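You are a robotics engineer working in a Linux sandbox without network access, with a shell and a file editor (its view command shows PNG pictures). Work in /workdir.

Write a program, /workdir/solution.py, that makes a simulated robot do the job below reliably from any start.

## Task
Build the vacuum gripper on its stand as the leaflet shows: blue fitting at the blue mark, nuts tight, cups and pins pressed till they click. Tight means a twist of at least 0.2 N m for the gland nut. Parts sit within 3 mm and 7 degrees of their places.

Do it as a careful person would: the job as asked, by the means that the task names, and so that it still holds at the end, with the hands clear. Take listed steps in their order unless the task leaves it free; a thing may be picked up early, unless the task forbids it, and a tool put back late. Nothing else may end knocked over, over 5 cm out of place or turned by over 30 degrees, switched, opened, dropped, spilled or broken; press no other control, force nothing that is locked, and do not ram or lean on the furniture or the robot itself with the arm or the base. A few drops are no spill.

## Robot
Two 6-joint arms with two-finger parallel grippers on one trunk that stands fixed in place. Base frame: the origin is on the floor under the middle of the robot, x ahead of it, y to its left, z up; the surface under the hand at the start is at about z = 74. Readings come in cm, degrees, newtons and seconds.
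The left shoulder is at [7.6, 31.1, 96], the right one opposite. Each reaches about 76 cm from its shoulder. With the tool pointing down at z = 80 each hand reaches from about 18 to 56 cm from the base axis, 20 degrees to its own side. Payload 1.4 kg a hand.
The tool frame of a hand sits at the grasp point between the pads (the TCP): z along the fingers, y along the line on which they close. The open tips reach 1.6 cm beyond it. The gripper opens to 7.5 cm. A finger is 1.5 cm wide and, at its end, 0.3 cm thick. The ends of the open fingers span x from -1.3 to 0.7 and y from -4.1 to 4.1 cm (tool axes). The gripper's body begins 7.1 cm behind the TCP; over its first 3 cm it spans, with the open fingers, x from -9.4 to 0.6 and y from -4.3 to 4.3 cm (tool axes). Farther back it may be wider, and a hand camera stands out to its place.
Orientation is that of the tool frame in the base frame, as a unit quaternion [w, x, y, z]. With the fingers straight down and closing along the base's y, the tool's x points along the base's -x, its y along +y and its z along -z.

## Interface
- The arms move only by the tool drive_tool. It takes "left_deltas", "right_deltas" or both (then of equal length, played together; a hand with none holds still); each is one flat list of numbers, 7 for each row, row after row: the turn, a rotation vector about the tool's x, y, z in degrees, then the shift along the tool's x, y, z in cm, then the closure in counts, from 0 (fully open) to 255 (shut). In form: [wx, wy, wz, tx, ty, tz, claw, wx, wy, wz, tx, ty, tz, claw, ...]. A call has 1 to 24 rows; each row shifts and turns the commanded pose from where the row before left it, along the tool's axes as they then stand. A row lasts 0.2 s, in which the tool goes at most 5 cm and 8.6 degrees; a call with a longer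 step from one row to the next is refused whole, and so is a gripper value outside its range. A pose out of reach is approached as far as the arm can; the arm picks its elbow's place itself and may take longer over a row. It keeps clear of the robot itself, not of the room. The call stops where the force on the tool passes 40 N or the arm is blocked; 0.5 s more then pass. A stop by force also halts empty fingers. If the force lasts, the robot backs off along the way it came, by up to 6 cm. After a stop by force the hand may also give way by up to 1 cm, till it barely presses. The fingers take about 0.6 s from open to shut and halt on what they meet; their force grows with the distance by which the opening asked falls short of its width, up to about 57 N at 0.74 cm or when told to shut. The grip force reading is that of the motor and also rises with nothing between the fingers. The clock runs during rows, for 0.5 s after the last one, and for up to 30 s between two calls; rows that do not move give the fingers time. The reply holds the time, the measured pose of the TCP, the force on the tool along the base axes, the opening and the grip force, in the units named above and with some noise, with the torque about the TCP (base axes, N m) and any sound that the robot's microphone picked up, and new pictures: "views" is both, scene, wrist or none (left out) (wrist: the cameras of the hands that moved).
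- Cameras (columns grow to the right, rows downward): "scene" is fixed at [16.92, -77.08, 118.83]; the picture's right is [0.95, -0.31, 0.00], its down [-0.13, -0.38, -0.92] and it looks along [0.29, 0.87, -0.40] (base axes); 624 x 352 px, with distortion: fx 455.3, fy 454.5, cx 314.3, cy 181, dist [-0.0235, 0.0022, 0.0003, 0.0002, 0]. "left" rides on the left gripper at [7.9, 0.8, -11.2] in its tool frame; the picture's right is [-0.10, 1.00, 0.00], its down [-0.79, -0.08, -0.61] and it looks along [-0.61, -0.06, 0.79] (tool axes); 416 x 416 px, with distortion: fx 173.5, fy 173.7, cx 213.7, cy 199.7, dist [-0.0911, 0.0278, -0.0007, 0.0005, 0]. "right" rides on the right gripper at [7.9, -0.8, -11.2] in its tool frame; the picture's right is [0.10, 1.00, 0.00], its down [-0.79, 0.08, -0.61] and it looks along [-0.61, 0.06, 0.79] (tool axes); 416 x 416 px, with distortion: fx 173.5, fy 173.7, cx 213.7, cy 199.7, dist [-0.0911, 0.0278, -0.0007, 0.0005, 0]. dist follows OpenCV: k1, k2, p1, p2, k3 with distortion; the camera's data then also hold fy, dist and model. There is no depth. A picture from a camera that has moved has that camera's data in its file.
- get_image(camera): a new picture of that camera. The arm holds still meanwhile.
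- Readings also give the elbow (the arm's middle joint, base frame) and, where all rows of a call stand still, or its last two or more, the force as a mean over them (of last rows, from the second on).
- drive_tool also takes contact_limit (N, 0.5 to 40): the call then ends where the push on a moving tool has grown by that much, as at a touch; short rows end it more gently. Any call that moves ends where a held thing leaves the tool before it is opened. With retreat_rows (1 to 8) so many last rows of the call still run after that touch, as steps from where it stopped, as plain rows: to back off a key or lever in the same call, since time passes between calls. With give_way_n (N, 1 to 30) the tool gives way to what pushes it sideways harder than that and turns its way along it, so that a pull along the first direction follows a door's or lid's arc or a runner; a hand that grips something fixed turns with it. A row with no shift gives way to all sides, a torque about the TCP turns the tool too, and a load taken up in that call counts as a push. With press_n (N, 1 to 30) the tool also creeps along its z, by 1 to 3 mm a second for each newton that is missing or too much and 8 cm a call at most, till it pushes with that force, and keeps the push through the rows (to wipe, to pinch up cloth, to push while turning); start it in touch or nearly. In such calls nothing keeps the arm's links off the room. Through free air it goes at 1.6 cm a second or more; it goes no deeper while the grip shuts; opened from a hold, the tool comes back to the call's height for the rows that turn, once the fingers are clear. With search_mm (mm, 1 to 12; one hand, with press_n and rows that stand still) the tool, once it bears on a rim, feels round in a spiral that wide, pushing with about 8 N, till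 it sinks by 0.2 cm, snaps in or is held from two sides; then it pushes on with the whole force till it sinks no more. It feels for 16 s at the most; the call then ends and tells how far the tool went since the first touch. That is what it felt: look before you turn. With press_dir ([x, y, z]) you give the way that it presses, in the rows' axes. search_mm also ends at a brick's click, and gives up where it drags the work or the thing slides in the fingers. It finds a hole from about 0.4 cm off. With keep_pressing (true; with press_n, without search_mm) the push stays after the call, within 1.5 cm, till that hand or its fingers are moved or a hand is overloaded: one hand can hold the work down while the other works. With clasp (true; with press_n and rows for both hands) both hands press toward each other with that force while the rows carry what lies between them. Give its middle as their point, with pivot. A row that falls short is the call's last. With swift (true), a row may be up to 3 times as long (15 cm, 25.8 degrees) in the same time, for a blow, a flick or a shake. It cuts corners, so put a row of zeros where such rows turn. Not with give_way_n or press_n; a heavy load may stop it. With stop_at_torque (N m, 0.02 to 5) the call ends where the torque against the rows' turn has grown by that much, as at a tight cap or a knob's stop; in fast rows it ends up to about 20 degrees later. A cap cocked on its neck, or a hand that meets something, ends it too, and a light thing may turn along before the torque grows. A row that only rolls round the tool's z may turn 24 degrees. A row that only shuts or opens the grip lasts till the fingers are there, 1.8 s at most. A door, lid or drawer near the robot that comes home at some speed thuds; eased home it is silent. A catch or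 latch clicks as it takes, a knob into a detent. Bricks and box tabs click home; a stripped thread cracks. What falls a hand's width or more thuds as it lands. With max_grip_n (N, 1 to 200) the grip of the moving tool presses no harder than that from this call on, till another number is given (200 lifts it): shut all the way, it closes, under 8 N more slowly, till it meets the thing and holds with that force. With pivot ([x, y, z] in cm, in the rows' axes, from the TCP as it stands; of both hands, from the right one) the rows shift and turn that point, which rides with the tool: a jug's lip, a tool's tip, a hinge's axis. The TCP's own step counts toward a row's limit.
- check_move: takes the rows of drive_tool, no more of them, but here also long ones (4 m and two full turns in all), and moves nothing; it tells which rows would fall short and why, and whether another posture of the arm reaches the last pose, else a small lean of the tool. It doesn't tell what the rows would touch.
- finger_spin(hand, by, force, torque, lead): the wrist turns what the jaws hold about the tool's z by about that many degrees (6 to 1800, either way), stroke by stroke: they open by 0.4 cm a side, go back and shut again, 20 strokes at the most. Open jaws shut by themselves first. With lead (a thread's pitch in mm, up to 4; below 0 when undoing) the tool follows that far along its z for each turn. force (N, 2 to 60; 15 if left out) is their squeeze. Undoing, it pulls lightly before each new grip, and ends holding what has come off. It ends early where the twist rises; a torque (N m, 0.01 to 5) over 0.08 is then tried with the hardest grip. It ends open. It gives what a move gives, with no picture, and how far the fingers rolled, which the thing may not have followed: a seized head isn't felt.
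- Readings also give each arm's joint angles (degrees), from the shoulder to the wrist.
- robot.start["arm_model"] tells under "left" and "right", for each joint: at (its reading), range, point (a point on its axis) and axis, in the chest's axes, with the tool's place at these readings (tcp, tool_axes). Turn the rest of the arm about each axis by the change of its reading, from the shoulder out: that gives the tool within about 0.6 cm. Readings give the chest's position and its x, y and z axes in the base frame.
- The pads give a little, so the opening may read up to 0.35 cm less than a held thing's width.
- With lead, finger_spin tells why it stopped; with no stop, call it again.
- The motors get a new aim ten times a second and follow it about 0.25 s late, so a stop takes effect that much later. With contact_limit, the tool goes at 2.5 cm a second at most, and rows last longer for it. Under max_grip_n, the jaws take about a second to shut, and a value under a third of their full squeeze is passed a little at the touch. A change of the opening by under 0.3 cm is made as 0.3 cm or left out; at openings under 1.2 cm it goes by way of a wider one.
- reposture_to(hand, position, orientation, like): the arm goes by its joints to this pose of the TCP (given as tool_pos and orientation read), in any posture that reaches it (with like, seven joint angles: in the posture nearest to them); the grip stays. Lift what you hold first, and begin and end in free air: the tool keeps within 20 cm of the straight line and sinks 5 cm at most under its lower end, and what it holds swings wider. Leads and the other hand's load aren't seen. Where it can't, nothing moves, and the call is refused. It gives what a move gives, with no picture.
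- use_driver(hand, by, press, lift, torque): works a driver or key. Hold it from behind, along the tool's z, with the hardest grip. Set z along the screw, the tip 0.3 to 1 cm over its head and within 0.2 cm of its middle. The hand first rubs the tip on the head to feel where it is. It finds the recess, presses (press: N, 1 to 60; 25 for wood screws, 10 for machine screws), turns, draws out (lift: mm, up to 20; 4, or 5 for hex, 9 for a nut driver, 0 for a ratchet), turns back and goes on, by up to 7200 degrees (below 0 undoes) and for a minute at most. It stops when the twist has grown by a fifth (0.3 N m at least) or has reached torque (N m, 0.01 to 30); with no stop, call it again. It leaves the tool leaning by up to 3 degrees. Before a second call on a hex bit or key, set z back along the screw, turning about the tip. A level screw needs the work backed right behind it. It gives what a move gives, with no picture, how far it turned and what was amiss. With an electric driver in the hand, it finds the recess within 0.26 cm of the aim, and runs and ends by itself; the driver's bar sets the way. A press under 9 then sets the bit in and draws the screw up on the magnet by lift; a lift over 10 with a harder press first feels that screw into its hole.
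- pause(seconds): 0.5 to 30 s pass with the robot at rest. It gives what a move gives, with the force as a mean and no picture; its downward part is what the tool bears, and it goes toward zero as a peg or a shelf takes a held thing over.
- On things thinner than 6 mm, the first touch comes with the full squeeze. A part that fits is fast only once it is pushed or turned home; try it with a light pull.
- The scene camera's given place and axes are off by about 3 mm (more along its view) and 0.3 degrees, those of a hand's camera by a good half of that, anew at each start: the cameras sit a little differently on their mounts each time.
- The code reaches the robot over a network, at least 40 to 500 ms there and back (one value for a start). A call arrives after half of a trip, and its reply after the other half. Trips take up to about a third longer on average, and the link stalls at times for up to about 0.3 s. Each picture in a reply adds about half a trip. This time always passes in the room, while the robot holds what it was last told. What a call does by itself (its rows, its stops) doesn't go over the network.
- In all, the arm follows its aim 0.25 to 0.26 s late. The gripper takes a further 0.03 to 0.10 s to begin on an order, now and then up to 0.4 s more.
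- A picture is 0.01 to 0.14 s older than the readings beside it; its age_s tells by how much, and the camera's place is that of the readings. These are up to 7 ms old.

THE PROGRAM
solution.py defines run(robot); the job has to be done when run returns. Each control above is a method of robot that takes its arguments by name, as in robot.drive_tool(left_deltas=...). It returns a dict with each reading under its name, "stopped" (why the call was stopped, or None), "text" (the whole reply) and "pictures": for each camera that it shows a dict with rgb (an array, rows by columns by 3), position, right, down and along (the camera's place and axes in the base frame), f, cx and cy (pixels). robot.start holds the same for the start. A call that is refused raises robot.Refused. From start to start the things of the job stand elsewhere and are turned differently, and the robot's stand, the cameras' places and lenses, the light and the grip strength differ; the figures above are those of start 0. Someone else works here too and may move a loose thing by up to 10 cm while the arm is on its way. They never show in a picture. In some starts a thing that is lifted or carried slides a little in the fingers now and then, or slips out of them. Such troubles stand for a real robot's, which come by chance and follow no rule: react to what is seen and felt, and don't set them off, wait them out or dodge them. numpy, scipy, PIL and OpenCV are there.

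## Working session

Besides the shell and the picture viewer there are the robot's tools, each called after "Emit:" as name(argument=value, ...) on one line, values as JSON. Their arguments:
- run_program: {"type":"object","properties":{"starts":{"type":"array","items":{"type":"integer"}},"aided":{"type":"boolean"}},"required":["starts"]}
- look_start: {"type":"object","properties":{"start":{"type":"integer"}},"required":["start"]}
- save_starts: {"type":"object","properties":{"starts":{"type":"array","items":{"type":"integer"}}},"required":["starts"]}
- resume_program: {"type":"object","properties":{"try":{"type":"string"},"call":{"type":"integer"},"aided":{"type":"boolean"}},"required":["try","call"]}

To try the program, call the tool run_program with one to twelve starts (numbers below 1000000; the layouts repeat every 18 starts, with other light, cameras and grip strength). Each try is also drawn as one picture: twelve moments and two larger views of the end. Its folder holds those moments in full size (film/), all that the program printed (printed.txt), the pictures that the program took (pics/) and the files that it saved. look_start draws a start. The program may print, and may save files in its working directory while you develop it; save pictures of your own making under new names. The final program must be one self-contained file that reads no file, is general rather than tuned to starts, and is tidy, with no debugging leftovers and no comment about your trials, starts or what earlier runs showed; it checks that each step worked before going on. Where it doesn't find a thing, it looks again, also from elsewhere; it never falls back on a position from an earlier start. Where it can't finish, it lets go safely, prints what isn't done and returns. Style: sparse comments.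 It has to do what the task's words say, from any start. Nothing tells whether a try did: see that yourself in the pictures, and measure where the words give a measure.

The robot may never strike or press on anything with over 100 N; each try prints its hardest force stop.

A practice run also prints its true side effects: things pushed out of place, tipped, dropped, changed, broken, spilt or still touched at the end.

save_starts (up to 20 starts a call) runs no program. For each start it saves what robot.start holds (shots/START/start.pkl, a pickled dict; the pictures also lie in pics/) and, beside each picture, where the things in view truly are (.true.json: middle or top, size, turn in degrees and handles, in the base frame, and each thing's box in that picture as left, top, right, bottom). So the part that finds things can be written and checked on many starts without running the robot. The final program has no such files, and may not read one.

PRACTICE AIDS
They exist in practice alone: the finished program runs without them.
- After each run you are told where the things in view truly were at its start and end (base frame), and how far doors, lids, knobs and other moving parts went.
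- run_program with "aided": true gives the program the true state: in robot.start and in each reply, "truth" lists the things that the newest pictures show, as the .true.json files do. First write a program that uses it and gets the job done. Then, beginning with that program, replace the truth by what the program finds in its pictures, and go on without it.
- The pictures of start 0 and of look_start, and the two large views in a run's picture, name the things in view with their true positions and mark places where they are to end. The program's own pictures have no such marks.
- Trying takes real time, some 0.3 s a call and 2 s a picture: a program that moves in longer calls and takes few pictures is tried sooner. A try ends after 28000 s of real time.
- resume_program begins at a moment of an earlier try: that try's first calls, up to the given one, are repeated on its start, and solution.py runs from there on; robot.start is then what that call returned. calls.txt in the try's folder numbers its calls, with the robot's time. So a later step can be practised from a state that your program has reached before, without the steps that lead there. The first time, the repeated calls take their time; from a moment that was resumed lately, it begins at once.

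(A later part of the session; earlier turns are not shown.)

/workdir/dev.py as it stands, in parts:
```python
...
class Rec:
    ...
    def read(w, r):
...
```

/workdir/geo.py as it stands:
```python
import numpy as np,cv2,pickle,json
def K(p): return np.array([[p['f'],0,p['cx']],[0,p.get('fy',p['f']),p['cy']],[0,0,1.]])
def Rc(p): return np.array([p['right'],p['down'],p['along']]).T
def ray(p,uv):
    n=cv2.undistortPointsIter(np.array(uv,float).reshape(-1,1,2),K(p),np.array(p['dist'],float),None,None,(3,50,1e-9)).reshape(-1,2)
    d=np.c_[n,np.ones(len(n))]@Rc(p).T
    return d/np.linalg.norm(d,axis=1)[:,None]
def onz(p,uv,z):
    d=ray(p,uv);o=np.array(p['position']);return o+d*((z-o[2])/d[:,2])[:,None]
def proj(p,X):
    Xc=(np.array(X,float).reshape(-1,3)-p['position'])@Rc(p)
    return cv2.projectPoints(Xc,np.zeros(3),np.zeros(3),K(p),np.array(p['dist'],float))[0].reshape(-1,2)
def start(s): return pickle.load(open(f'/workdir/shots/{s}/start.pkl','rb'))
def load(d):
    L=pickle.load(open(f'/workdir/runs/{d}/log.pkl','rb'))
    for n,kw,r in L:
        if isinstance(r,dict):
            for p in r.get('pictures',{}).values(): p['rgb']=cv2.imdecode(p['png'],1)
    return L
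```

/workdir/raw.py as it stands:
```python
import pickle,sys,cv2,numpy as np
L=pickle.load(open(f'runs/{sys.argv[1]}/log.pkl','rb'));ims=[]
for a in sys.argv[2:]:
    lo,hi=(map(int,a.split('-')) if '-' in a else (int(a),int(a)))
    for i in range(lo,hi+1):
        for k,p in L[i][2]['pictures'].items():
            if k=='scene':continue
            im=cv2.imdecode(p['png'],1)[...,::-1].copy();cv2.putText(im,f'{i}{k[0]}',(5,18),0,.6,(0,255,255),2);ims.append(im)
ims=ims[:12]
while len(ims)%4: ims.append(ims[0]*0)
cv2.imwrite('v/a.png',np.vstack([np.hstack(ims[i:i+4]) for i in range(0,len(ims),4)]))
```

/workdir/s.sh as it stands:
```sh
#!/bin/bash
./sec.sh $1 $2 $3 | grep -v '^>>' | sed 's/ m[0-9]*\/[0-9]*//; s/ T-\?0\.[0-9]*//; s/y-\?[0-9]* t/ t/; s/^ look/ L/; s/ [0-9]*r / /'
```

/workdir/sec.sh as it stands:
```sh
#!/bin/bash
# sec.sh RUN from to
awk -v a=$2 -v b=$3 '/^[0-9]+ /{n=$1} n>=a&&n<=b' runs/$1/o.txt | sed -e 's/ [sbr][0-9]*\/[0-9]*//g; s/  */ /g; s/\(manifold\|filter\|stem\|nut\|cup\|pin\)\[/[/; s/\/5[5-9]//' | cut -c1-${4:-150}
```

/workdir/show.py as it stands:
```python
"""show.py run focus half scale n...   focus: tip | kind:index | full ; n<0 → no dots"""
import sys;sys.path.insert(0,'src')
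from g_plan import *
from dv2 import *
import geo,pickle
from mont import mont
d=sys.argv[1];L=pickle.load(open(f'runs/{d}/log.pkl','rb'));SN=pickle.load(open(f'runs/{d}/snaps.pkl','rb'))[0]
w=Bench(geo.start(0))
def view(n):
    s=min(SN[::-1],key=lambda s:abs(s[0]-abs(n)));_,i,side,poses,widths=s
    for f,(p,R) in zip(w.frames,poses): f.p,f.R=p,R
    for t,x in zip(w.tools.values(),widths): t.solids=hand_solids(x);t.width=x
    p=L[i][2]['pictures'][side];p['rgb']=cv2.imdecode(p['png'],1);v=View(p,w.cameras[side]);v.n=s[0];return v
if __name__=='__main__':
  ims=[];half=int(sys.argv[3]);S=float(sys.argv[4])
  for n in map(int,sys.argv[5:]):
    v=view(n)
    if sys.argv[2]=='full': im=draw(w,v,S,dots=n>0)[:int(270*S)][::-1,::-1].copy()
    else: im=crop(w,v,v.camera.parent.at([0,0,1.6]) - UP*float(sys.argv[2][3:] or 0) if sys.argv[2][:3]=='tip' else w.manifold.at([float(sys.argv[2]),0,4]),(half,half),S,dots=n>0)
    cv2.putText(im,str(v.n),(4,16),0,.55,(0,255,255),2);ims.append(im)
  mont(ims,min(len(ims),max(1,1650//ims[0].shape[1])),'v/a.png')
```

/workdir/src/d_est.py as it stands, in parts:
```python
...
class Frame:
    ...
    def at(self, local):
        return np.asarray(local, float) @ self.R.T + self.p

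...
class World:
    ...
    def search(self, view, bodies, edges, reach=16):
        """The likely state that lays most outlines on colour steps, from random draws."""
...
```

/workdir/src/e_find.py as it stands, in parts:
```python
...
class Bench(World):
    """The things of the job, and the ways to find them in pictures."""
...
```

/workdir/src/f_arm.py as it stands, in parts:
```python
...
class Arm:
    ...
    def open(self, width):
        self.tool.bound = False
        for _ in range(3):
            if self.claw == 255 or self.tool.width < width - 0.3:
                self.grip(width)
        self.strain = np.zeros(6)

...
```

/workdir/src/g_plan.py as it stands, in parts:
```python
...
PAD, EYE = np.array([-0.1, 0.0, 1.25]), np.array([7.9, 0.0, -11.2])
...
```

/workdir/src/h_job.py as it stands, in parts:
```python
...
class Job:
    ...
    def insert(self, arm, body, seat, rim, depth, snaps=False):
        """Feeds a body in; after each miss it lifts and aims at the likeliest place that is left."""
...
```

View /workdir/v/a.png

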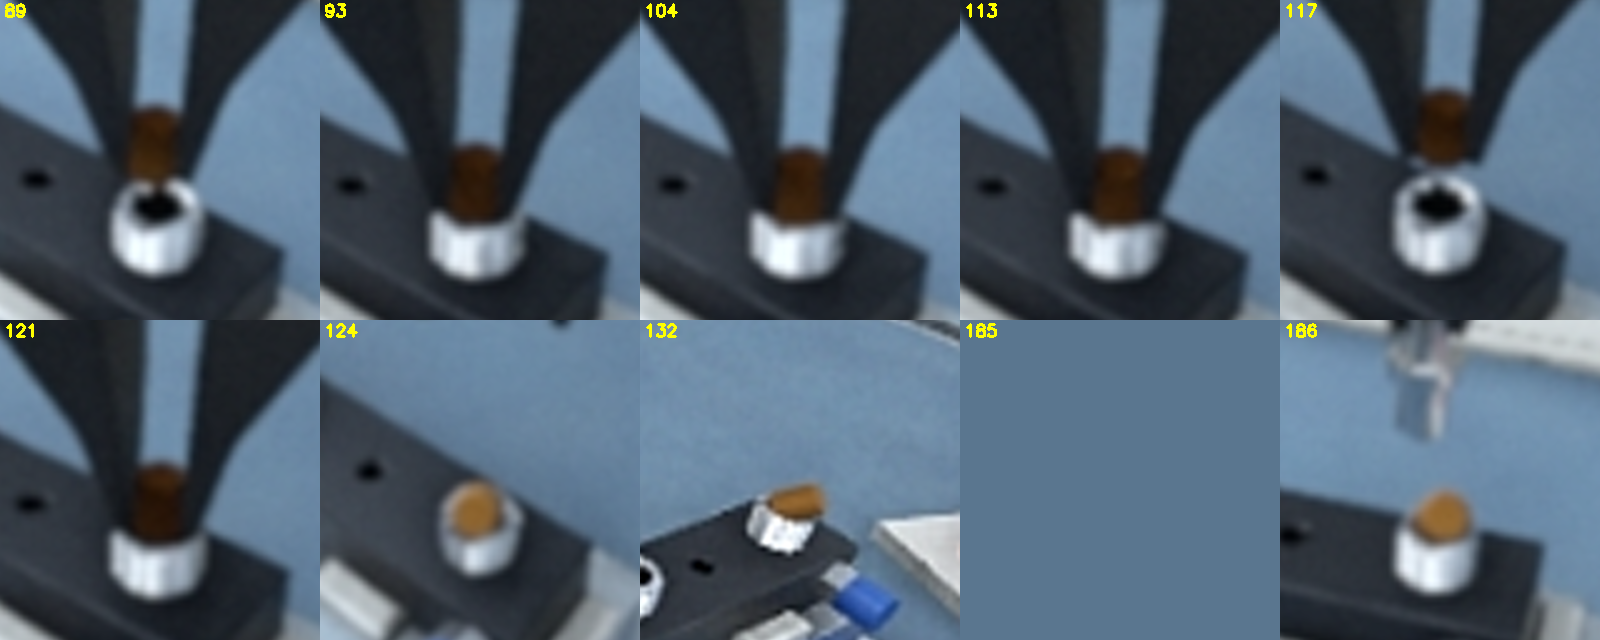

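```bash
cd /workdir && cat > fstat.py <<'E'
import sys,re,glob,pickle,numpy as np
sys.path.insert(0,'src')
from g_plan import *
import geo
w=Bench(geo.start(0));F=w.frames
rows=[]
for d in sorted(glob.glob('runs/'+sys.argv[1])):
    T=open(d+'/o.txt').read().split('\n');L=pickle.load(open(d+'/log.pkl','rb'));SN={s[0]:s for s in pickle.load(open(d+'/snaps.pkl','rb'))[0]}
    for i,l in enumerate(T):
        if not re.match(r'>> feed \w+ filter',l): continue
        j=i+1
        while not T[j].startswith('>>'): j+=1
        seg=T[i:j];again=T[j].startswith('>> feed')
        n0=int(re.search(r'@(\d+)',l)[1]);n1=int(re.search(r'@(\d+)',T[j])[1]);best=None
        for n in range(n0,n1):
            if n in SN and L[n][0]=='get_image': best=n
        if best is None: continue
        _,k,side,poses,widths=SN[best]
        for f,(p,R) in zip(F,poses): f.p,f.R=p,R
        t=w.tools[side];part=min((p for p in w.parts if p.kind=='filter'),key=lambda p:np.linalg.norm(p.p-t.at(PAD)))
        tip=min(t.at([x,0,1.6])[2] for x in (.6,-.7))-part.p[2]
        tr=[x for x in L[best][2].get('truth') or [] if x['name'].endswith('filter') and x['centre'][2]>79]
        f=L[best-1][2][side+'_ft_force'][2]
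        rows.append((again,(part.p-w.manifold.p)[2],tip,tr[0]['centre'][2] if tr else 0,f,np.degrees(np.arccos(-t.R[2,2])),d[-3:],best))
ok=np.array([r[1:6] for r in rows if not r[0]])
print(len(ok),np.percentile(ok,[0,10,50,90,100],axis=0).round(2))
for r in rows:
    if r[0] or r[1]>2.68 or r[4]>6: print('%d h%.2f tip%.2f z%.1f F%.0f tilt%.0f %s %d'%r)
E
OMP_NUM_THREADS=1 python fstat.py '02[56]*'
```

```text
96 [[ 2.44  0.31 79.7   1.8  14.71]
 [ 2.51  0.41 79.7   3.45 15.11]
 [ 2.6   0.49 79.8   7.   20.52]
 [ 2.7   0.56 79.9  10.55 35.08]
 [ 2.79  0.69 80.   15.4  36.68]]
0 h2.59 tip0.47 z79.8 F7 tilt21 t72 40
0 h2.52 tip0.55 z79.7 F7 tilt20 t72 56
0 h2.59 tip0.48 z79.8 F8 tilt21 t72 73
0 h2.62 tip0.49 z79.8 F8 tilt15 t74 41
0 h2.65 tip0.44 z79.8 F7 tilt15 t74 57
0 h2.65 tip0.45 z79.8 F9 tilt19 t74 73
1 h2.95 tip0.41 z80.1 F14 tilt35 t74 93
0 h2.65 tip0.40 z79.8 F15 tilt37 t74 102
0 h2.66 tip0.41 z79.8 F12 tilt15 t76 51
0 h2.57 tip0.50 z79.7 F6 tilt15 t76 67
0 h2.56 tip0.51 z79.7 F8 tilt15 t76 83
0 h2.58 tip0.51 z79.8 F7 tilt15 t77 40
0 h2.61 tip0.52 z79.7 F8 tilt20 t77 86
0 h2.62 tip0.44 z79.9 F6 tilt26 t78 60
0 h2.70 tip0.36 z79.9 F14 tilt21 t78 118
0 h2.61 tip0.49 z79.8 F9 tilt20 t79 80
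0 h2.58 tip0.51 z79.8 F8 tilt15 t79 97
0 h2.68 tip0.42 z79.8 F8 tilt20 t79 113
0 h2.53 tip0.53 z79.7 F9 tilt20 t79 132
0 h2.60 tip0.45 z79.8 F7 tilt20 t80 58
0 h2.61 tip0.48 z79.8 F8 tilt25 t80 95
0 h2.51 tip0.55 z79.7 F8 tilt21 t82 59
0 h2.79 tip0.33 z79.9 F10 tilt25 t82 95
0 h2.64 tip0.48 z79.8 F8 tilt21 t84 42
0 h2.69 tip0.40 z79.9 F13 tilt21 t84 59
0 h2.64 tip0.46 z79.8 F6 tilt36 t84 90
0 h2.65 tip0.44 z79.8 F7 tilt21 t86 85
0 h2.51 tip0.52 z79.7 F6 tilt20 t87 58
0 h2.53 tip0.50 z79.8 F6 tilt20 t87 74
1 h2.95 tip0.50 z80.2 F10 tilt21 t87 92
1 h3.00 tip0.41 z80.2 F12 tilt21 104 69
0 h2.70 tip0.42 z79.9 F9 tilt21 104 77
0 h2.57 tip0.56 z79.8 F8 tilt21 104 94
0 h2.72 tip0.40 z79.9 F11 tilt26 104 112
0 h2.58 tip0.54 z79.8 F6 tilt36 104 128
0 h2.59 tip0.49 z79.8 F6 tilt15 t73 41
0 h2.67 tip0.42 z79.8 F9 tilt20 t73 73
0 h2.54 tip0.55 z79.7 F9 tilt21 t73 89
0 h2.54 tip0.54 z79.8 F6 tilt15 t81 43
0 h2.66 tip0.42 z79.9 F15 tilt20 t81 78
0 h2.58 tip0.53 z79.7 F8 tilt21 t83 55
0 h2.73 tip0.36 z79.9 F10 tilt20 t83 72
0 h2.66 tip0.44 z79.8 F15 tilt25 t83 92
1 h2.95 tip0.47 z80.1 F9 tilt36 t83 108
1 h2.95 tip0.44 z80.1 F12 tilt35 t85 85
0 h2.75 tip0.44 z79.8 F12 tilt36 t85 93
0 h2.64 tip0.47 z79.8 F6 tilt15 t85 126
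0 h2.53 tip0.56 z79.7 F8 tilt15 t85 143
0 h2.64 tip0.42 z79.8 F8 tilt21 t88 40
0 h2.54 tip0.52 z79.7 F7 tilt21 t88 56
0 h2.59 tip0.50 z79.7 F8 tilt21 t88 73
0 h2.68 tip0.44 z79.9 F12 tilt26 t89 73
1 h2.84 tip0.27 z80.1 F10 tilt21 t89 93
1 h2.82 tip0.28 z80.0 F15 tilt21 t89 104
1 h2.82 tip0.28 z80.1 F10 tilt21 t89 113
0 h2.79 tip0.31 z80.0 F14 tilt19 t89 121
0 h2.60 tip0.52 z79.8 F7 tilt15 t92 43
0 h2.63 tip0.46 z79.8 F8 tilt15 t92 60
0 h2.59 tip0.51 z79.8 F7 tilt19 t92 78
0 h2.70 tip0.42 z79.8 F9 tilt35 t92 97
0 h2.55 tip0.56 z79.7 F10 tilt20 t94 41
0 h2.69 tip0.41 z79.8 F10 tilt19 t94 57
0 h2.60 tip0.48 z79.8 F10 tilt20 t94 74
1 h3.05 tip0.43 z80.2 F12 tilt20 t94 92
0 h2.66 tip0.44 z79.8 F10 tilt20 t94 101
0 h2.71 tip0.40 z79.9 F9 tilt21 t96 54
0 h2.62 tip0.45 z79.8 F9 tilt20 t97 79
0 h2.51 tip0.54 z79.7 F8 tilt15 t97 102
0 h2.62 tip0.45 z79.8 F7 tilt20 t97 134
0 h2.74 tip0.38 z79.9 F10 tilt20 t98 47
0 h2.55 tip0.48 z79.7 F7 tilt25 t98 97
```

```bash
cd /workdir && ./s.sh 026_start89 77 86 | cut -c1-100 | sed 's/ ~.*//; s/\] \[3.*/]/'; echo; ./s.sh 026_start104 745 762 | cut -c1-150; python raw.py 026_start104 750-764 795-808
```

```text
77 l [27.33 41.36 98.17] F[4 1 2] w2.01/0 
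78 l [25.48 41.85 98.25] F[4 1 2] w2.01/0 
79 1r [26.02 -42.02 97.93] F[3 -2 1] w2.57/0 
80 24r [42.33 9.29 85.43] F[-7 -8 -1] w2.57/0 
81 4r [40.38 11.87 82.37] F[-8 -10 -0] w2.57/0 
 L [-.03 .07 .05]
82 5r [39.42 11.98 79.28] F[-0 -1 3] w2.57/0 
 L [.07 -.09 -.04]
83 3r [39.42 12.00 78.45] F[1 -1 3] w2.57/0 
84 3r [39.42 11.96 77.99] F[0 0 4] w2.57/0 
85 2r [39.38 11.92 77.83] F[4 5 4] w0.81/51 
86 5r [-20.23 -2.90 2.38][-.2 -.2] F[1 1 -3] w0.81/51
 L [-.02 -.01 -.09] m75 [-20.25 -2.89 2.34][-.0 -.2]91/9

745 l [26.03 41.87 98.40] F[4 1 2] w2.59/0 ~[.0 -.6 .1] t1
746 17r [46.24 -22.39 80.81] F[-2 -0 3] w3.15/0 ~[.0 -.6 .1] t1
 L [-.15 .05 .01] [-3.11 -.03 6.41][-.5 -.3]77/22
747 4r [45.52 -21.79 78.02] F[0 -0 2] w3.15/0 ~[.1 -.6 .0] t1
 L [.06 -.17 .06] [-3.11 -.03 6.42][-.5 -.2]83/18
748 3r [45.67 -21.67 77.27] F[-0 -1 3] w3.15/0 ~[.1 -.6 .0] t1
749 3r [45.53 -21.62 76.84] F[-2 -1 2] w3.15/0 ~[.1 -.6 .0] t1
750 2r max_gri=15 [45.62 -21.60 76.74] F[-3 -1 2] w1.26/13 ~[.1 -.6 .0] t1
751 5r [29.16 -11.85 1.42][-.4 -.3] F[0 0 -2] w1.26/13 ~[.1 -.7 .0] t4
 L [.04 .04 -.00] [29.12 -11.79 1.44][-.2 -.4]85/15
752 2r [29.17 -11.91 1.54][-.1 -.0] F[1 -0 -4] w1.12/53 ~[.1 -.8 .0] t4
753 20r [17.65 -27.42 .15][-.1 -1.2] F[1 -0 3] w1.12/53 ~[-.0 -.5 .1] t4
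 L [.11 .12 .10] [17.50 -27.31 .27][-.0 -1.5]83/13
754 3r [17.46 -27.20 -.19][.2 -1.6] F[0 0 3] w1.12/52 ~[.0 -.6 -.0] t4
755 3r [17.43 -27.18 -.61][.2 -1.5] F[0 -0 2] w1.12/53 ~[.1 -.6 -.0] t4
756 3r [17.47 -27.18 -1.17][.2 -1.5] F[-0 -0 3] w1.12/53 ~[.0 -.6 .0] t4
757 3r [17.54 -27.25 -1.69][.1 -1.4] F[1 0 3] w1.12/53 ~[.0 -.5 .1] t4
758 3r [17.50 -27.19 -2.20][.1 -1.4] F[-0 2 3] w1.12/53 ~[.1 -.6 .1] t4
759 3r [17.53 -27.20 -2.72][.1 -1.4] F[-1 1 4] w1.12/53 ~[.1 -.6 .1] t4
760 3r [17.47 -27.14 -2.94][.2 -1.5] F[-1 0 4] w1.12/53 ~[.1 -.6 .0] t4
761 1r [30.02 -10.09 75.89] F[-2 -0 2] w2.62/0 {'heard': 'thud'} 
762 3r [30.01 -10.11 79.77] F[0 1 -4] w2.62/0 {'heard': 'thud, thud, thud'} 
!! fit Setback a cup needs another grasp @762
```

View /workdir/v/a.png

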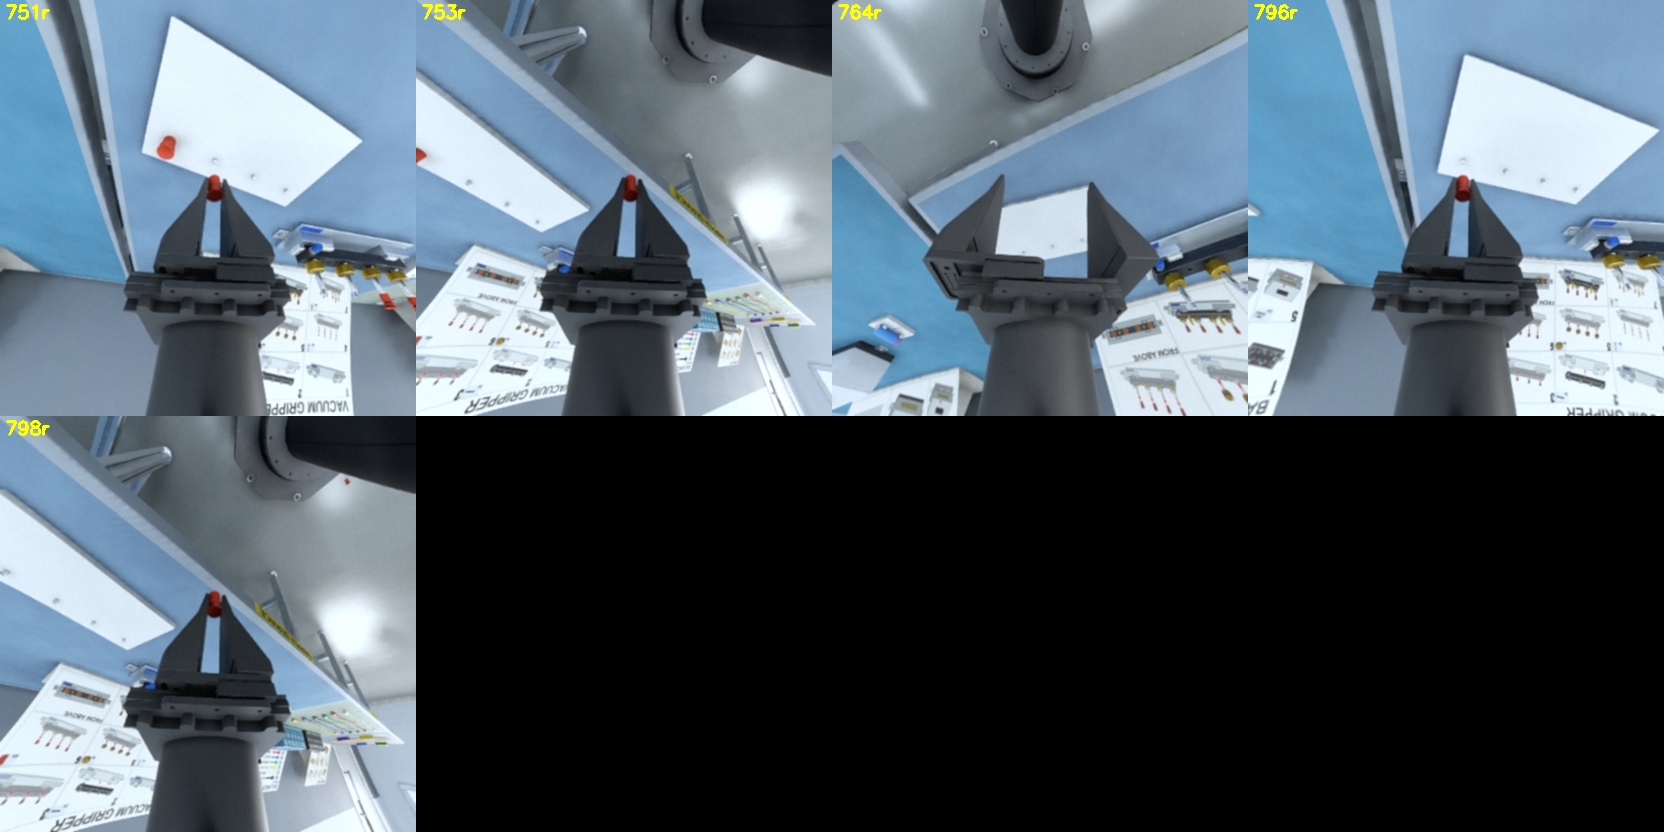

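```bash
cd /workdir && grep -n -A4 'def on_mat' src/*.py; grep -n 'on_mat' src/*.py | cut -c1-90; grep -n -A32 'def shades' src/b_vis.py; grep -n -A3 'def cast\|def sample\|def within' src/b_vis.py; ./s.sh 026_start94 572 590 | cut -c1-110
```

```text
src/b_vis.py:17:def on_mat(X):
src/b_vis.py-18-    return (X[..., 0] > 17) & (X[..., 0] < 72) & (X[..., 1] > -46) & (X[..., 1] < 53)
src/b_vis.py-19-
src/b_vis.py-20-
src/b_vis.py-21-def mat_tone(spots):
src/b_vis.py:17:def on_mat(X):
src/b_vis.py:154:        spots = tone[uv[:, 1], uv[:, 0]][on_mat(self.on_table(uv))]
src/e_find.py:58:            score = on_mat(GRID).astype(np.float32)
src/e_find.py:101:        material[~on_mat(view.p + rays * depth[:, None])] = -1
149:    def shades(self):
150-        """Masks of the broad colour classes, judged against the mat."""
151-        log = np.log(cv2.GaussianBlur(self.rgb, (0, 0), 0.6) + 10)
152-        tone = np.stack([log.mean(-1), log[..., 0] - log[..., 2], log[..., 0] - log[..., 1]], -1)
153-        uv = np.mgrid[:tone.shape[1]:8, :tone.shape[0]:8].reshape(2, -1).T
154-        spots = tone[uv[:, 1], uv[:, 0]][on_mat(self.on_table(uv))]
155-        if self.camera.mat is None:
156-            self.camera.mat = mat_tone(spots)
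157-        spots = spots[(np.abs(spots - self.camera.mat) < [0.75, 0.15, 0.1]).all(1)]
158-        light, warm, red = np.moveaxis(tone - (np.median(spots, 0) if len(spots) > 20 else self.camera.mat), -1, 0)
159-        return {'mat': (np.abs(warm) < 0.1) & (np.abs(light) < 0.5),
160-                'light': (light > -0.1) & (warm > 0.1) & (warm < 0.7),
161-                'dark': (light < -0.3) & (warm < 0.7) & ((light < -0.5) | (warm > 0.08)),
162-                'yellow': (warm > 0.7) & (red < 0.56 * warm),
163-                'red': (warm > 0.7) & (red > 0.56 * warm),
164-                'blue': (warm < -0.3) & (warm - red < -0.17)}
165-
166-
167-def cast(bodies, eye, rays):
168-    """Depth, material, body and solid that each ray meets first."""
169-    depth = np.where((rays[:, 2] < -1e-3) & (eye[2] > TABLE), (TABLE - 0.02 - eye[2]) / np.minimum(rays[:, 2], -1e-3), 1e4)
170-    found = np.tile([0, -1, -1], (len(rays), 1))
171-    for i, body in enumerate(bodies):
172-        e, local = body.R.T @ (eye - body.p), rays @ body.R
173-        for j, solid in enumerate(body.solids):
174-            to = solid.centre - e
175-            reach = to @ to - solid.radius ** 2
176-            near = np.flatnonzero(local @ to > np.sqrt(reach)) if reach > 0 else np.arange(len(rays))
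177-            if len(near):
178-                t = solid.hit(e, local[near])
179-                closer = t < depth[near]
180-                depth[near[closer]], found[near[closer]] = t[closer], (solid.material, i, j)
181-    return depth, *found.T
137:    def within(self, uv, border=2):
138-        return ((uv >= border) & (uv <= np.array(self.rgb.shape[1::-1]) - 1 - border)).all(-1)
139-
140:    def sample(self, uv, image=None):
141-        uv = uv.astype(np.float32)
142-        return cv2.remap(self.rgb if image is None else image, uv[..., 0], uv[..., 1], cv2.INTER_CUBIC, borderMode=cv2.BORDER_REPLICATE)
143-
--
167:def cast(bodies, eye, rays):
168-    """Depth, material, body and solid that each ray meets first."""
169-    depth = np.where((rays[:, 2] < -1e-3) & (eye[2] > TABLE), (TABLE - 0.02 - eye[2]) / np.minimum(rays[:, 2], -1e-3), 1e4)
170-    found = np.tile([0, -1, -1], (len(rays), 1))
572 2r max_gri=15 [44.28 -28.65 76.89] F[0 -0 1] w1.29/12 ~[-.0 -.6 .1] t1
573 5r [36.15 2.25 1.51][.3 -1.0] F[-0 -0 -3] w1.29/12 ~[-.1 -.4 .2] t3
 L [-.05 .03 -.04] [36.12 2.19 1.47][.3 -.9]0/20
574 2r [36.11 2.07 1.58][.3 -.7] F[2 0 -4] w1.14/52 ~[-.1 -.3 .2] t3
575 17r [9.17 -.49 9.73][.5 -1.4] F[0 0 2] w1.14/52 ~[-.2 -.4 .2] t3
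 L [-.12 .05 -.03] [9.11 -.61 9.70][.5 -1.2]0/21
576 3r [9.31 -.25 8.31][.2 -1.0] F[-3 -2 2] w1.30/52 ~[-.2 -.2 .2] t4
577 3r [9.32 -.03 8.01][.2 -1.0] F[-0 0 2] w1.41/51 ~[-.2 -.2 .2] t4
 L [.07 .01 .05] [9.31 .05 8.06][.2 -1.2]3/22
578 3r [9.22 .14 7.71][.2 -1.3] F[0 0 3] w1.41/51 ~[-.2 -.3 .2] t4
579 3r [9.26 -.04 7.32][.1 -1.2] F[6 3 -0] w1.41/52 ~[-.1 -.2 .1] t4
580 7r [9.34 .00 7.02][.0 -1.1] F[-5 -2 3] w1.41/52 ~[-.1 -.2 .2] t4
581 7r [9.32 .03 6.89][.2 -1.3] F[-1 -2 11] w1.41/51 ~[-.2 -.3 .3] t4
 L [.03 .02 .08] [9.30 .06 6.97][.2 -1.4]3/23
583 3r [9.26 .09 6.78][.6 -1.9] F[-5 -2 17] w1.41/51 ~[-.2 -.2 .4] t3
584 3r [9.03 .44 6.73][1.0 -2.7] F[-1 -2 19] w1.40/51 ~[-.1 -.4 .4] t11
585 3r [8.67 1.08 6.12][1.8 -4.1] F[2 1 12] w1.38/52 ~[-.0 -.6 .7] t36
586 3r [8.65 1.25 6.25][1.9 -4.3] F[0 2 -2] w1.38/51 ~[.0 -.8 .6] t36
587 5r [8.66 1.12 8.75][1.8 -4.3] F[1 -1 -4] w1.36/52 ~[.1 -.8 .6] t36
 L [.07 -.06 -.03] [8.72 1.19 8.73][1.8 -4.4]4/22
588 3r [9.32 -.01 8.70][.1 -.6] F[-7 -5 -1] w1.36/52 ~[-.0 -1.0 .6] t41
589 3r [9.39 -.36 7.97][-.1 -.0] F[-1 -0 3] w1.36/51 ~[-.1 -.8 .6] t41
 L [-.04 .04 .05] [9.35 -.40 8.02][.0 .1]19/22
590 3r [9.24 -.20 7.68][.2 -.1] F[-1 -2 2] w1.36/52 ~[-.0 -.9 .6] t41
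```

```bash
cd /workdir && OMP_NUM_THREADS=1 python show.py 026_start94 tip 32 4 554 568 569 573 575 577 582 587 -573 -577 -582 -587; for d in runs/026_*; do echo -n "${d:14} "; grep -A2 'max_gri=15' $d/o.txt | grep look | sed 's/.*\]//' | tr '\n' ' '; grep -A1 'max_gri=15' $d/o.txt | grep -o 'w1.[4-9][0-9.]*/[0-9]*' | tr '\n' ' '; echo; done
```

```text
104 82/20 42/24 85/15 89/15 
73 80/18 82/18 72/19 81/22 79/20 w1.45/18 
81 78/18 79/19 70/22 83/16 
83 80/22 84/17 75/21 73/16 
85 74/22 71/21 77/19 79/19 
88 81/18 69/19 77/19 17/24 
89 87/19 83/18 83/17 85/16 
92 71/21 81/18 79/18 80/15 w1.45/18 
94 72/20 77/23 81/22 0/20 66/21 82/21 74/16 58/22 91/15 81/19 
96 76/20 77/21 79/18 72/18 
97 76/22 74/20 76/20 44/18 
98 73/23 79/20 80/22 80/18 
```

View /workdir/v/a.png

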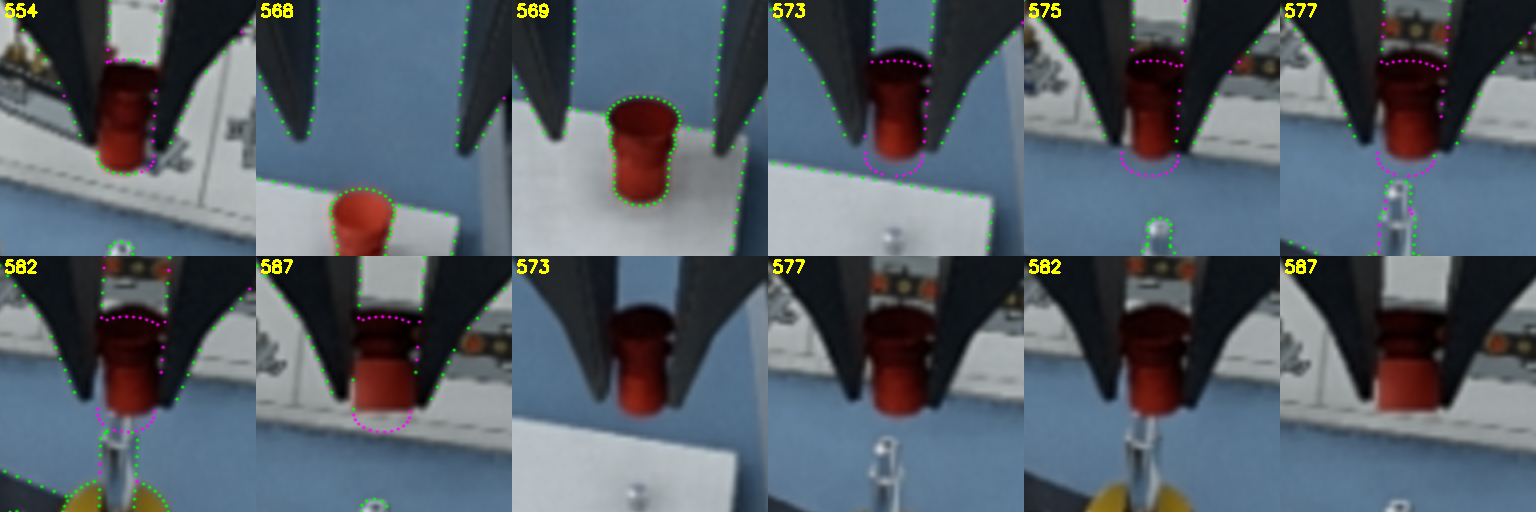

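```bash
cd /workdir && sed -n '/^class World/,$p' src/d_est.py; sed -n '/^def outline/,$p' src/b_vis.py; grep -n '^def \|^class ' src/b_vis.py
```

```text
class World:
    """Kalman filter over the arms' errors and the poses of all things, fed with outlines seen by the hand cameras."""

    def __init__(self):
        self.x, self.P, self.frames = np.zeros(0), np.zeros((0, 0)), []

    def extend(self, spread):
        self.x = np.r_[self.x, np.zeros(len(spread))]
        self.P = block_diag(self.P, np.diag(np.square(spread)))
        return slice(len(self.x) - len(spread), len(self.x))

    def refresh(self):
        for frame in sorted(self.frames, key=lambda f: len(f.lineage())):
            frame.refresh()

    def save(self):
        return self.x.copy(), self.P.copy(), [(f.parent, f.local) for f in self.frames]

    def restore(self, saved):
        self.x, self.P = saved[0].copy(), saved[1].copy()
        for frame, link in zip(self.frames, saved[2]):
            frame.parent, frame.local = link
        self.refresh()

    def bodies(self, root=None):
        return [f for f in self.frames if f.solids and (root is None or root in f.lineage())]

    def fade(self, index, kept, spread):
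        self.x[index] *= kept
        self.P[index] *= kept[:, None]
        self.P[:, index] *= kept
        self.P[index, index] += (1 - kept ** 2) * np.square(spread)

    def place(self, frame, parent, local, spread):
        frame.parent, frame.local = parent, local
        self.fade(np.r_[frame.slot], np.zeros(6), spread)
        self.refresh()

    def loosen(self, frame, spread, about=None):
        A = np.linalg.solve(frame.jacobian, adjoint(*(about or frame.pose))) * spread
        self.P[frame.slot, frame.slot] += A @ A.T

    def relative(self, frame, other):
        return np.linalg.solve(adjoint(*frame.pose), frame.full_jacobian() - (other.full_jacobian() if other else 0))

    def attach(self, frame, parent):
        T = np.eye(len(self.x))
        T[frame.slot] = self.relative(frame, parent)
        self.P = T @ self.P @ T.T
        self.x[frame.slot] = 0
        frame.parent, frame.local = parent, compose(invert(parent.pose if parent else LEVEL), frame.pose)
        self.refresh()

    def expect(self, frame, other, local, spread):
        """Takes in that the frame has this pose relative to the other one."""
        p, R = compose(invert(frame.pose), compose(other.pose if other else LEVEL, local))
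        H = self.relative(frame, other)
        gain = np.linalg.solve(H @ self.P @ H.T + np.diag(np.square(spread)), H @ self.P).T
        self.x += gain @ np.r_[p, rotvec(R)]
        self.P -= gain @ H @ self.P
        self.refresh()

    def settle(self, view, x):
        self.x = x
        self.refresh()
        view.p, view.R = view.camera.pose

    def linearise(self, view, bodies, edges):
        """For each body: its outline points, their pixels, their rates for a twist of the body, and that twist's rates."""
        for i in np.unique(edges['owner']):
            own, body = edges['owner'] == i, bodies[i]
            X = body.at(edges['local'][own])
            uv = view.project(X + np.eye(4, 3)[:, None] * 1e-3).reshape(4, -1, 2)
            grad = ((uv[:3] - uv[3]) * edges['normal'][own]).sum(2).T * 1e3 @ body.R
            yield body, own, uv[3], np.c_[grad, np.radians(np.cross(edges['local'][own], grad))], self.relative(body, view.camera)

    def search(self, view, bodies, edges, reach=16):
        """The likely state that lays most outlines on colour steps, from random draws."""
        groups = list(self.linearise(view, bodies, edges))
        M = np.vstack([g[4] for g in groups])
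        rates = block_diag(*[g[3] for g in groups])
        values, vectors = np.linalg.eigh(M @ self.P @ M.T)
        vectors = vectors[:, values > 1e-9] / np.sqrt(values[values > 1e-9])
        basis = self.P @ M.T @ vectors
        _, size, modes = np.linalg.svd(rates @ (M @ basis), full_matrices=False)
        basis = basis @ modes[size > 6].T
        if not basis.size:
            return self.x
        moves = (rates @ (M @ basis)).astype(np.float32)
        s, slope, size = scan(view, edges, reach)
        gain = (np.clip(slope / np.maximum(0.6 * size, 15)[:, None], 0, 1) * edges['weight'][:, None]).astype(np.float32)
        rng, best = np.random.default_rng(0), np.zeros((1, basis.shape[1]))
        for scale, blur in ((1.1, 5), (0.5, 4), (0.25, 3), (0.12, 2), (0.06, 1.5)):
            noise = rng.normal(size=(500, best.shape[1])) * scale
            draws = np.vstack([best, best[rng.integers(len(best), size=500)] + noise * (rng.random(noise.shape) < 0.6)])
            index = np.clip((2 * (moves @ draws.T.astype(np.float32) - s[0]) + 0.5).astype(np.int32), 0, len(s) - 1)
            score = np.take_along_axis(gaussian_filter1d(gain, blur), index, 1).sum(0) * blur / 6 - (draws ** 2).sum(1) / 2
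            best = draws[np.argsort(-score)[:8]]
        return self.x + basis @ best[0]

    def model_error(self, view, body, points):
        """How far a fit may be off; a small part's size and foreshortening tell nothing."""
        error = np.diag([0.012] * 3 + [0.06] * 3) ** 2
        if body.kind in LENGTHS:
            ray = unit(body.at(points.mean(0)) - view.p) @ body.R
            nod = 8 * np.cross(ray, UP)
            for twist in (np.r_[ray, 0, 0, 0], np.r_[np.cross(points.mean(0), np.radians(nod)), nod]):
                error += np.outer(twist, twist)
        return error

    def observe(self, view, ignore=frozenset()):
        """Updates the state from a picture; gives for each body the share and the amount of its outline that is expected."""
        bodies, prior = self.bodies(), self.x.copy()
        wanted = [b for b in bodies if not ignore & set(b.lineage()) and (b.kind != 'hand' or b is view.camera.parent)]
        self.settle(view, prior)
        H, fits = np.zeros_like(self.P), {}
        for reach in (0, 4, 2):
            edges = outlines(view, bodies, wanted, 3.0 if reach else 5.0)
            if len(edges['uv']) < 5:
                break
            if not reach:
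                self.settle(view, self.search(view, bodies, edges))
                continue
            edges = measure(view, edges, reach)
            for width in (2.0, 1.2, 0.9) if reach > 2 else (0.8, 0.7):
                H, pull, bloom = np.zeros_like(self.P), np.zeros_like(prior), np.eye(len(prior))[view.camera.bloom]
                for body, own, uv, rates, M in self.linearise(view, bodies, edges):
                    contrast, trust = edges['contrast'][own], edges['trust'][own]
                    misfit = ((edges['found'][own] - uv) * edges['normal'][own]).sum(1) - contrast * (0.65 + bloom @ self.x)
                    amount = (edges['weight'][own] ** 2).sum()
                    fits[body] = (trust * np.exp(-0.5 * (misfit / 0.8) ** 2)) @ edges['weight'][own] / amount, amount
                    weight = trust / (1 + (misfit / width) ** 2) ** 2 * (0.3 if body.kind == 'hand' else 4)
                    weight *= reach > 2 or fits[body][0] > 0.25
                    rates, M = np.c_[rates, contrast], np.vstack([M, bloom])
                    info = rates.T @ (rates * weight[:, None])
                    damp = M.T @ np.linalg.inv(np.eye(7) + info @ block_diag(self.model_error(view, body, edges['local'][own]), 0.02))
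                    H += damp @ info @ M
                    pull += damp @ (rates.T @ (weight * misfit))
                self.settle(view, prior + self.P @ np.linalg.solve(np.eye(len(prior)) + H @ self.P, pull + H @ (self.x - prior)))
        P = np.linalg.solve(np.eye(len(prior)) + self.P @ H, self.P)
        self.P = (P + P.T) / 2
        view.fits = defaultdict(lambda: (0.0, 0.0), fits)


def hand_camera(world, tool):
    sign = 1 if tool.side == 'left' else -1
    axes = np.array([[-0.0974 * sign, 0.9952, 0], [-0.787, -0.077 * sign, -0.612], [-0.6092, -0.0597 * sign, 0.7908]])
    mount = np.array([7.9, 0.776 * sign, -11.287]), Rotation.from_matrix(axes.T).as_matrix()
    camera = Frame(world, 'camera', tool, mount, [0.17] * 3 + [0.2] * 3)
    camera.bloom, camera.mat = world.extend([0.3]), None
    return camera
def outlines(view, bodies, wanted, spacing=3.0):
    """Points on the visible outlines of the wanted bodies, with the colour step expected across each."""
    rows = []
    for i, body in enumerate(bodies):
        eye = body.R.T @ (view.p - body.p)
        for j, solid in enumerate(body.solids if body in wanted else ()):
            for X, T, away, weight, crease in solid.outline(eye, spacing / view.f[0]) if solid.weight else ():
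                row = np.empty((len(X), 17))
                row[:, :3], row[:, 3:6], row[:, 6:9], row[:, 9:12] = X, body.at(X), T @ body.R.T, away @ body.R.T
                row[:, 12:] = i, j, solid.weight * weight, solid.material, crease
                rows.append(row)
    rows = np.vstack(rows + [np.zeros((0, 17))])
    rows = rows[view.within(view.project(rows[:, 3:6]), 3)]
    local, X, T, away = (rows[:, k:k + 3] for k in (0, 3, 6, 9))
    owner, part, material = (rows[:, k].astype(int) for k in (12, 13, 15))
    distance, ray = np.linalg.norm(X - view.p, axis=1), unit(X - view.p)
    out = unit(np.cross(T, ray))
    out *= np.sign((away * out).sum(1))[:, None]
    crease = rows[:, 16] > 0
    shifts = np.array([-0.15, -1.3, 0.4, 1.6, -3.0, 3.0]) / view.f[0]
    depth, seen, whose, which = (a.reshape(6, -1) for a in cast(bodies, view.p, unit(ray + shifts[:, None, None] * out).reshape(-1, 3)))
    hand = MATERIALS.index('hand')
    good = (whose[0] == owner) & (which[0] == part) & (seen[1] == material)
    good &= np.where(crease, (seen[3] == material) | (seen[3] == 0), (seen[2] == seen[3]) & (seen[2] != material))
    good &= (material == hand) | (seen != hand).all(0)
    uv = view.project(X)
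    normal = unit(view.project(X + 0.01 * T) - uv)[:, ::-1] * [1, -1]
    normal *= np.sign((normal * (view.project(X + 0.01 * out) - uv)).sum(1))[:, None]
    edges = dict(local=local, uv=uv, normal=normal, owner=owner, part=part, weight=rows[:, 14], inner=material, outer=seen[2],
                 step=PALETTE[seen[2]] * (1 - 0.3 * crease[:, None]) - PALETTE[material])
    return {k: v[good] for k, v in edges.items()}


def scan(view, edges, reach):
    """Strength of the expected colour step along each outline point's normal, in steps of half a pixel."""
    s = np.arange(-reach - 2.0, reach + 2.01, 0.5)
    profile = view.sample(edges['uv'][:, None] + s[:, None] * edges['normal'][:, None]) @ OPPONENT.T
    step = edges['step'] @ OPPONENT.T
    change = ((profile[:, 6:] - profile[:, :-6]) * 0.25 + (profile[:, 5:-1] - profile[:, 1:-5]) * 0.5
              + (profile[:, 4:-2] - profile[:, 2:-4]) * 0.45)
    shiny = (edges['inner'] == MATERIALS.index('mirror')) | (edges['outer'] == MATERIALS.index('mirror'))
    slope = np.where(shiny[:, None], np.linalg.norm(change, axis=2), np.einsum('nsc,nc->ns', change, unit(step)))
    return s[3:-3], slope, np.where(shiny, 40, np.linalg.norm(step, axis=1))


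def measure(view, edges, reach):
    """Adds to each outline point the nearest colour step and how far it is trusted."""
    s, slope, size = scan(view, edges, reach)
    s, a, b, c = s[1:-1], slope[:, :-2], slope[:, 1:-1], slope[:, 2:]
    score = np.where((b >= a) & (b > c), np.minimum(b, size[:, None]) * np.exp(-0.5 * (s / reach) ** 2), 0)
    k, n = score.argmax(1), np.arange(len(score))
    a, b, c, hit = a[n, k], b[n, k], c[n, k], score[n, k] > 0
    offset = s[k] + 0.25 * (c - a) / np.maximum(2 * b - a - c, 1e-3) * hit
    found = edges['uv'] + offset[:, None] * edges['normal']
    inside, outside = view.sample(found[:, None] + np.array([[-1.5], [1.5]]) * edges['normal'][:, None]).mean(2).T
    trust = edges['weight'] * hit * (b > 0.2 * size) * (size > 12) * np.clip((b - 4) / 16, 0, 1)
    return dict(edges, found=found, trust=trust, contrast=(inside - outside) / (np.abs(inside + outside) + 1))
17:def on_mat(X):
21:def mat_tone(spots):
29:class Hull:
65:def box(x0, x1, y0, y1, z0, z1, *style):
69:class Cone:
112:class View:
167:def cast(bodies, eye, rays):
184:def outlines(view, bodies, wanted, spacing=3.0):
217:def scan(view, edges, reach):
229:def measure(view, edges, reach):
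```

```bash
cd /workdir
./s.sh 026_start94 746 862 | grep -B1 -A0 'w2\.[56]' | grep -v '^--' | cut -c1-120 | grep 'w1\.' ; ./s.sh 026_start94 746 862 | grep -A3 max_gri | cut -c1-110 | grep -v '^--\|max_gri'; cat x_cup.py | head -20; OMP_NUM_THREADS=1 python show.py 026_start94 tip 32 4 742 747 750 768 773 775 794 799 802 822 845 848
```

```text
760 2r [20.54 -13.74 -2.14][49.2 -29.0] F[3 2 5] w1.11/47 ~[-.2 -.5 -.1] t87
783 3r [20.79 -13.11 -2.23][28.2 -49.7] F[1 0 2] w1.05/52 ~[-.2 -.7 .0] t85
809 l [-5.35 -13.94 -2.10][-49.0 -29.4] F[-1 1 3] w1.12/49 ~[-.2 -.4 .0] t84
829 l [-6.38 -14.41 -.10][-10.9 -6.3] F[-4 4 0] w1.02/45 {'the left forearm leant on something, up to 17 N': ''} ~[.0 -.
858 2r [21.08 -13.74 -2.64][-3.4 -7.6] F[-3 -1 1] w1.11/51 ~[-.2 -.4 -.1] t9
747 5r [18.80 -17.91 1.26][-37.2 -43.4] F[1 0 -3] w1.27/11 ~[-.1 -.5 .1] t87
 L [.12 .12 .08] [18.73 -17.72 1.39][-37.2 -43.4]66/21
748 2r [18.76 -17.76 1.54][-37.2 -43.3] F[-2 -1 -2] w1.14/48 ~[-.1 -.6 -.1] t87
773 5r [20.63 -13.36 1.19][49.9 -27.8] F[1 0 -3] w1.20/12 ~[-.1 -.6 .1] t85
 L [.05 .06 .03] [20.56 -13.31 1.22][49.9 -27.8]82/21
774 2r [20.68 -13.43 1.36][49.8 -27.8] F[-0 -0 -3] w1.06/51 ~[-.0 -.6 .1] t84
799 l [20.63 -13.40 1.09][26.3 -50.7] F[0 -1 -3] w1.27/12 ~[-.2 -.5 .3] t83
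 L [.01 -.06 .02] [20.64 -13.30 1.17][26.3 -50.7]74/16
800 l [20.69 -13.34 1.44][26.3 -50.7] F[-1 2 -3] w1.12/49 ~[-.2 -.6 .3] t83
822 l [-5.71 -12.81 1.25][-52.3 -22.8] F[0 -1 -4] w1.14/14 ~[-.1 -.5 .1] t83
 L [.10 -.05 .06] [-5.62 -12.69 1.40][-52.4 -22.6]58/22
823 l [-5.69 -12.84 1.39][-52.4 -22.6] F[2 -1 -4] w1.03/45 ~[-.2 -.6 -.1] t83
845 5r [-5.58 -14.01 1.16][52.9 21.3] F[0 -0 -3] w1.26/11 ~[-.1 -.6 -.0] t84
 L [.10 -.04 -.03] [-5.55 -13.90 1.16][52.9 21.1]91/15
846 2r [-5.46 -13.97 1.16][52.8 21.2] F[-0 -0 -3] w1.11/51 ~[-.1 -.6 -.0] t84
def _xrun(self):
    import random
    bench=self.bench; arm=self.arms[1]; self.out={arm}
    for lk in self.lookouts(LOOKOUTS[:3])[3:]:
        self.use(arm).claw=0.0; arm.travel(lk[1],look=True)
        for b in (bench.board,bench.stand,bench.manifold):
            if b in bench.missing: bench.acquire(arm.view,b)
    def truth():
        T=arm.reply['truth']
        return ([np.r_[b['centre'],b['yaw'],b['tilt']] for b in T if b['name']=='cup board']+[np.full(5,np.nan)])[0]
    forces=[2,5,10,200]; random.Random(int(bench.board.p[0]*100)).shuffle(forces)
    for i,part in enumerate([p for p in bench.parts if p.kind in('nut','cup')]):
        kind=part.kind; dump=np.array([26+4.0*i,-50+3*(i%2)+(i>3)*3,TABLE+1.2])
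        tilt=10 if part.p[0]<50 else 20
        first=best_heading(Site(bench,part.p,[part]),arm,kind,part.p,tilt,6)[1]
        try:
            self.reach(arm,part,lambda:pinch(kind,part.p,first,tilt),GRIPS[kind][2]+.6)
        except Setback:
            print('gone');self.let_go();continue
        t0=truth();f=forces[i%4] if kind=='cup' else 200
```

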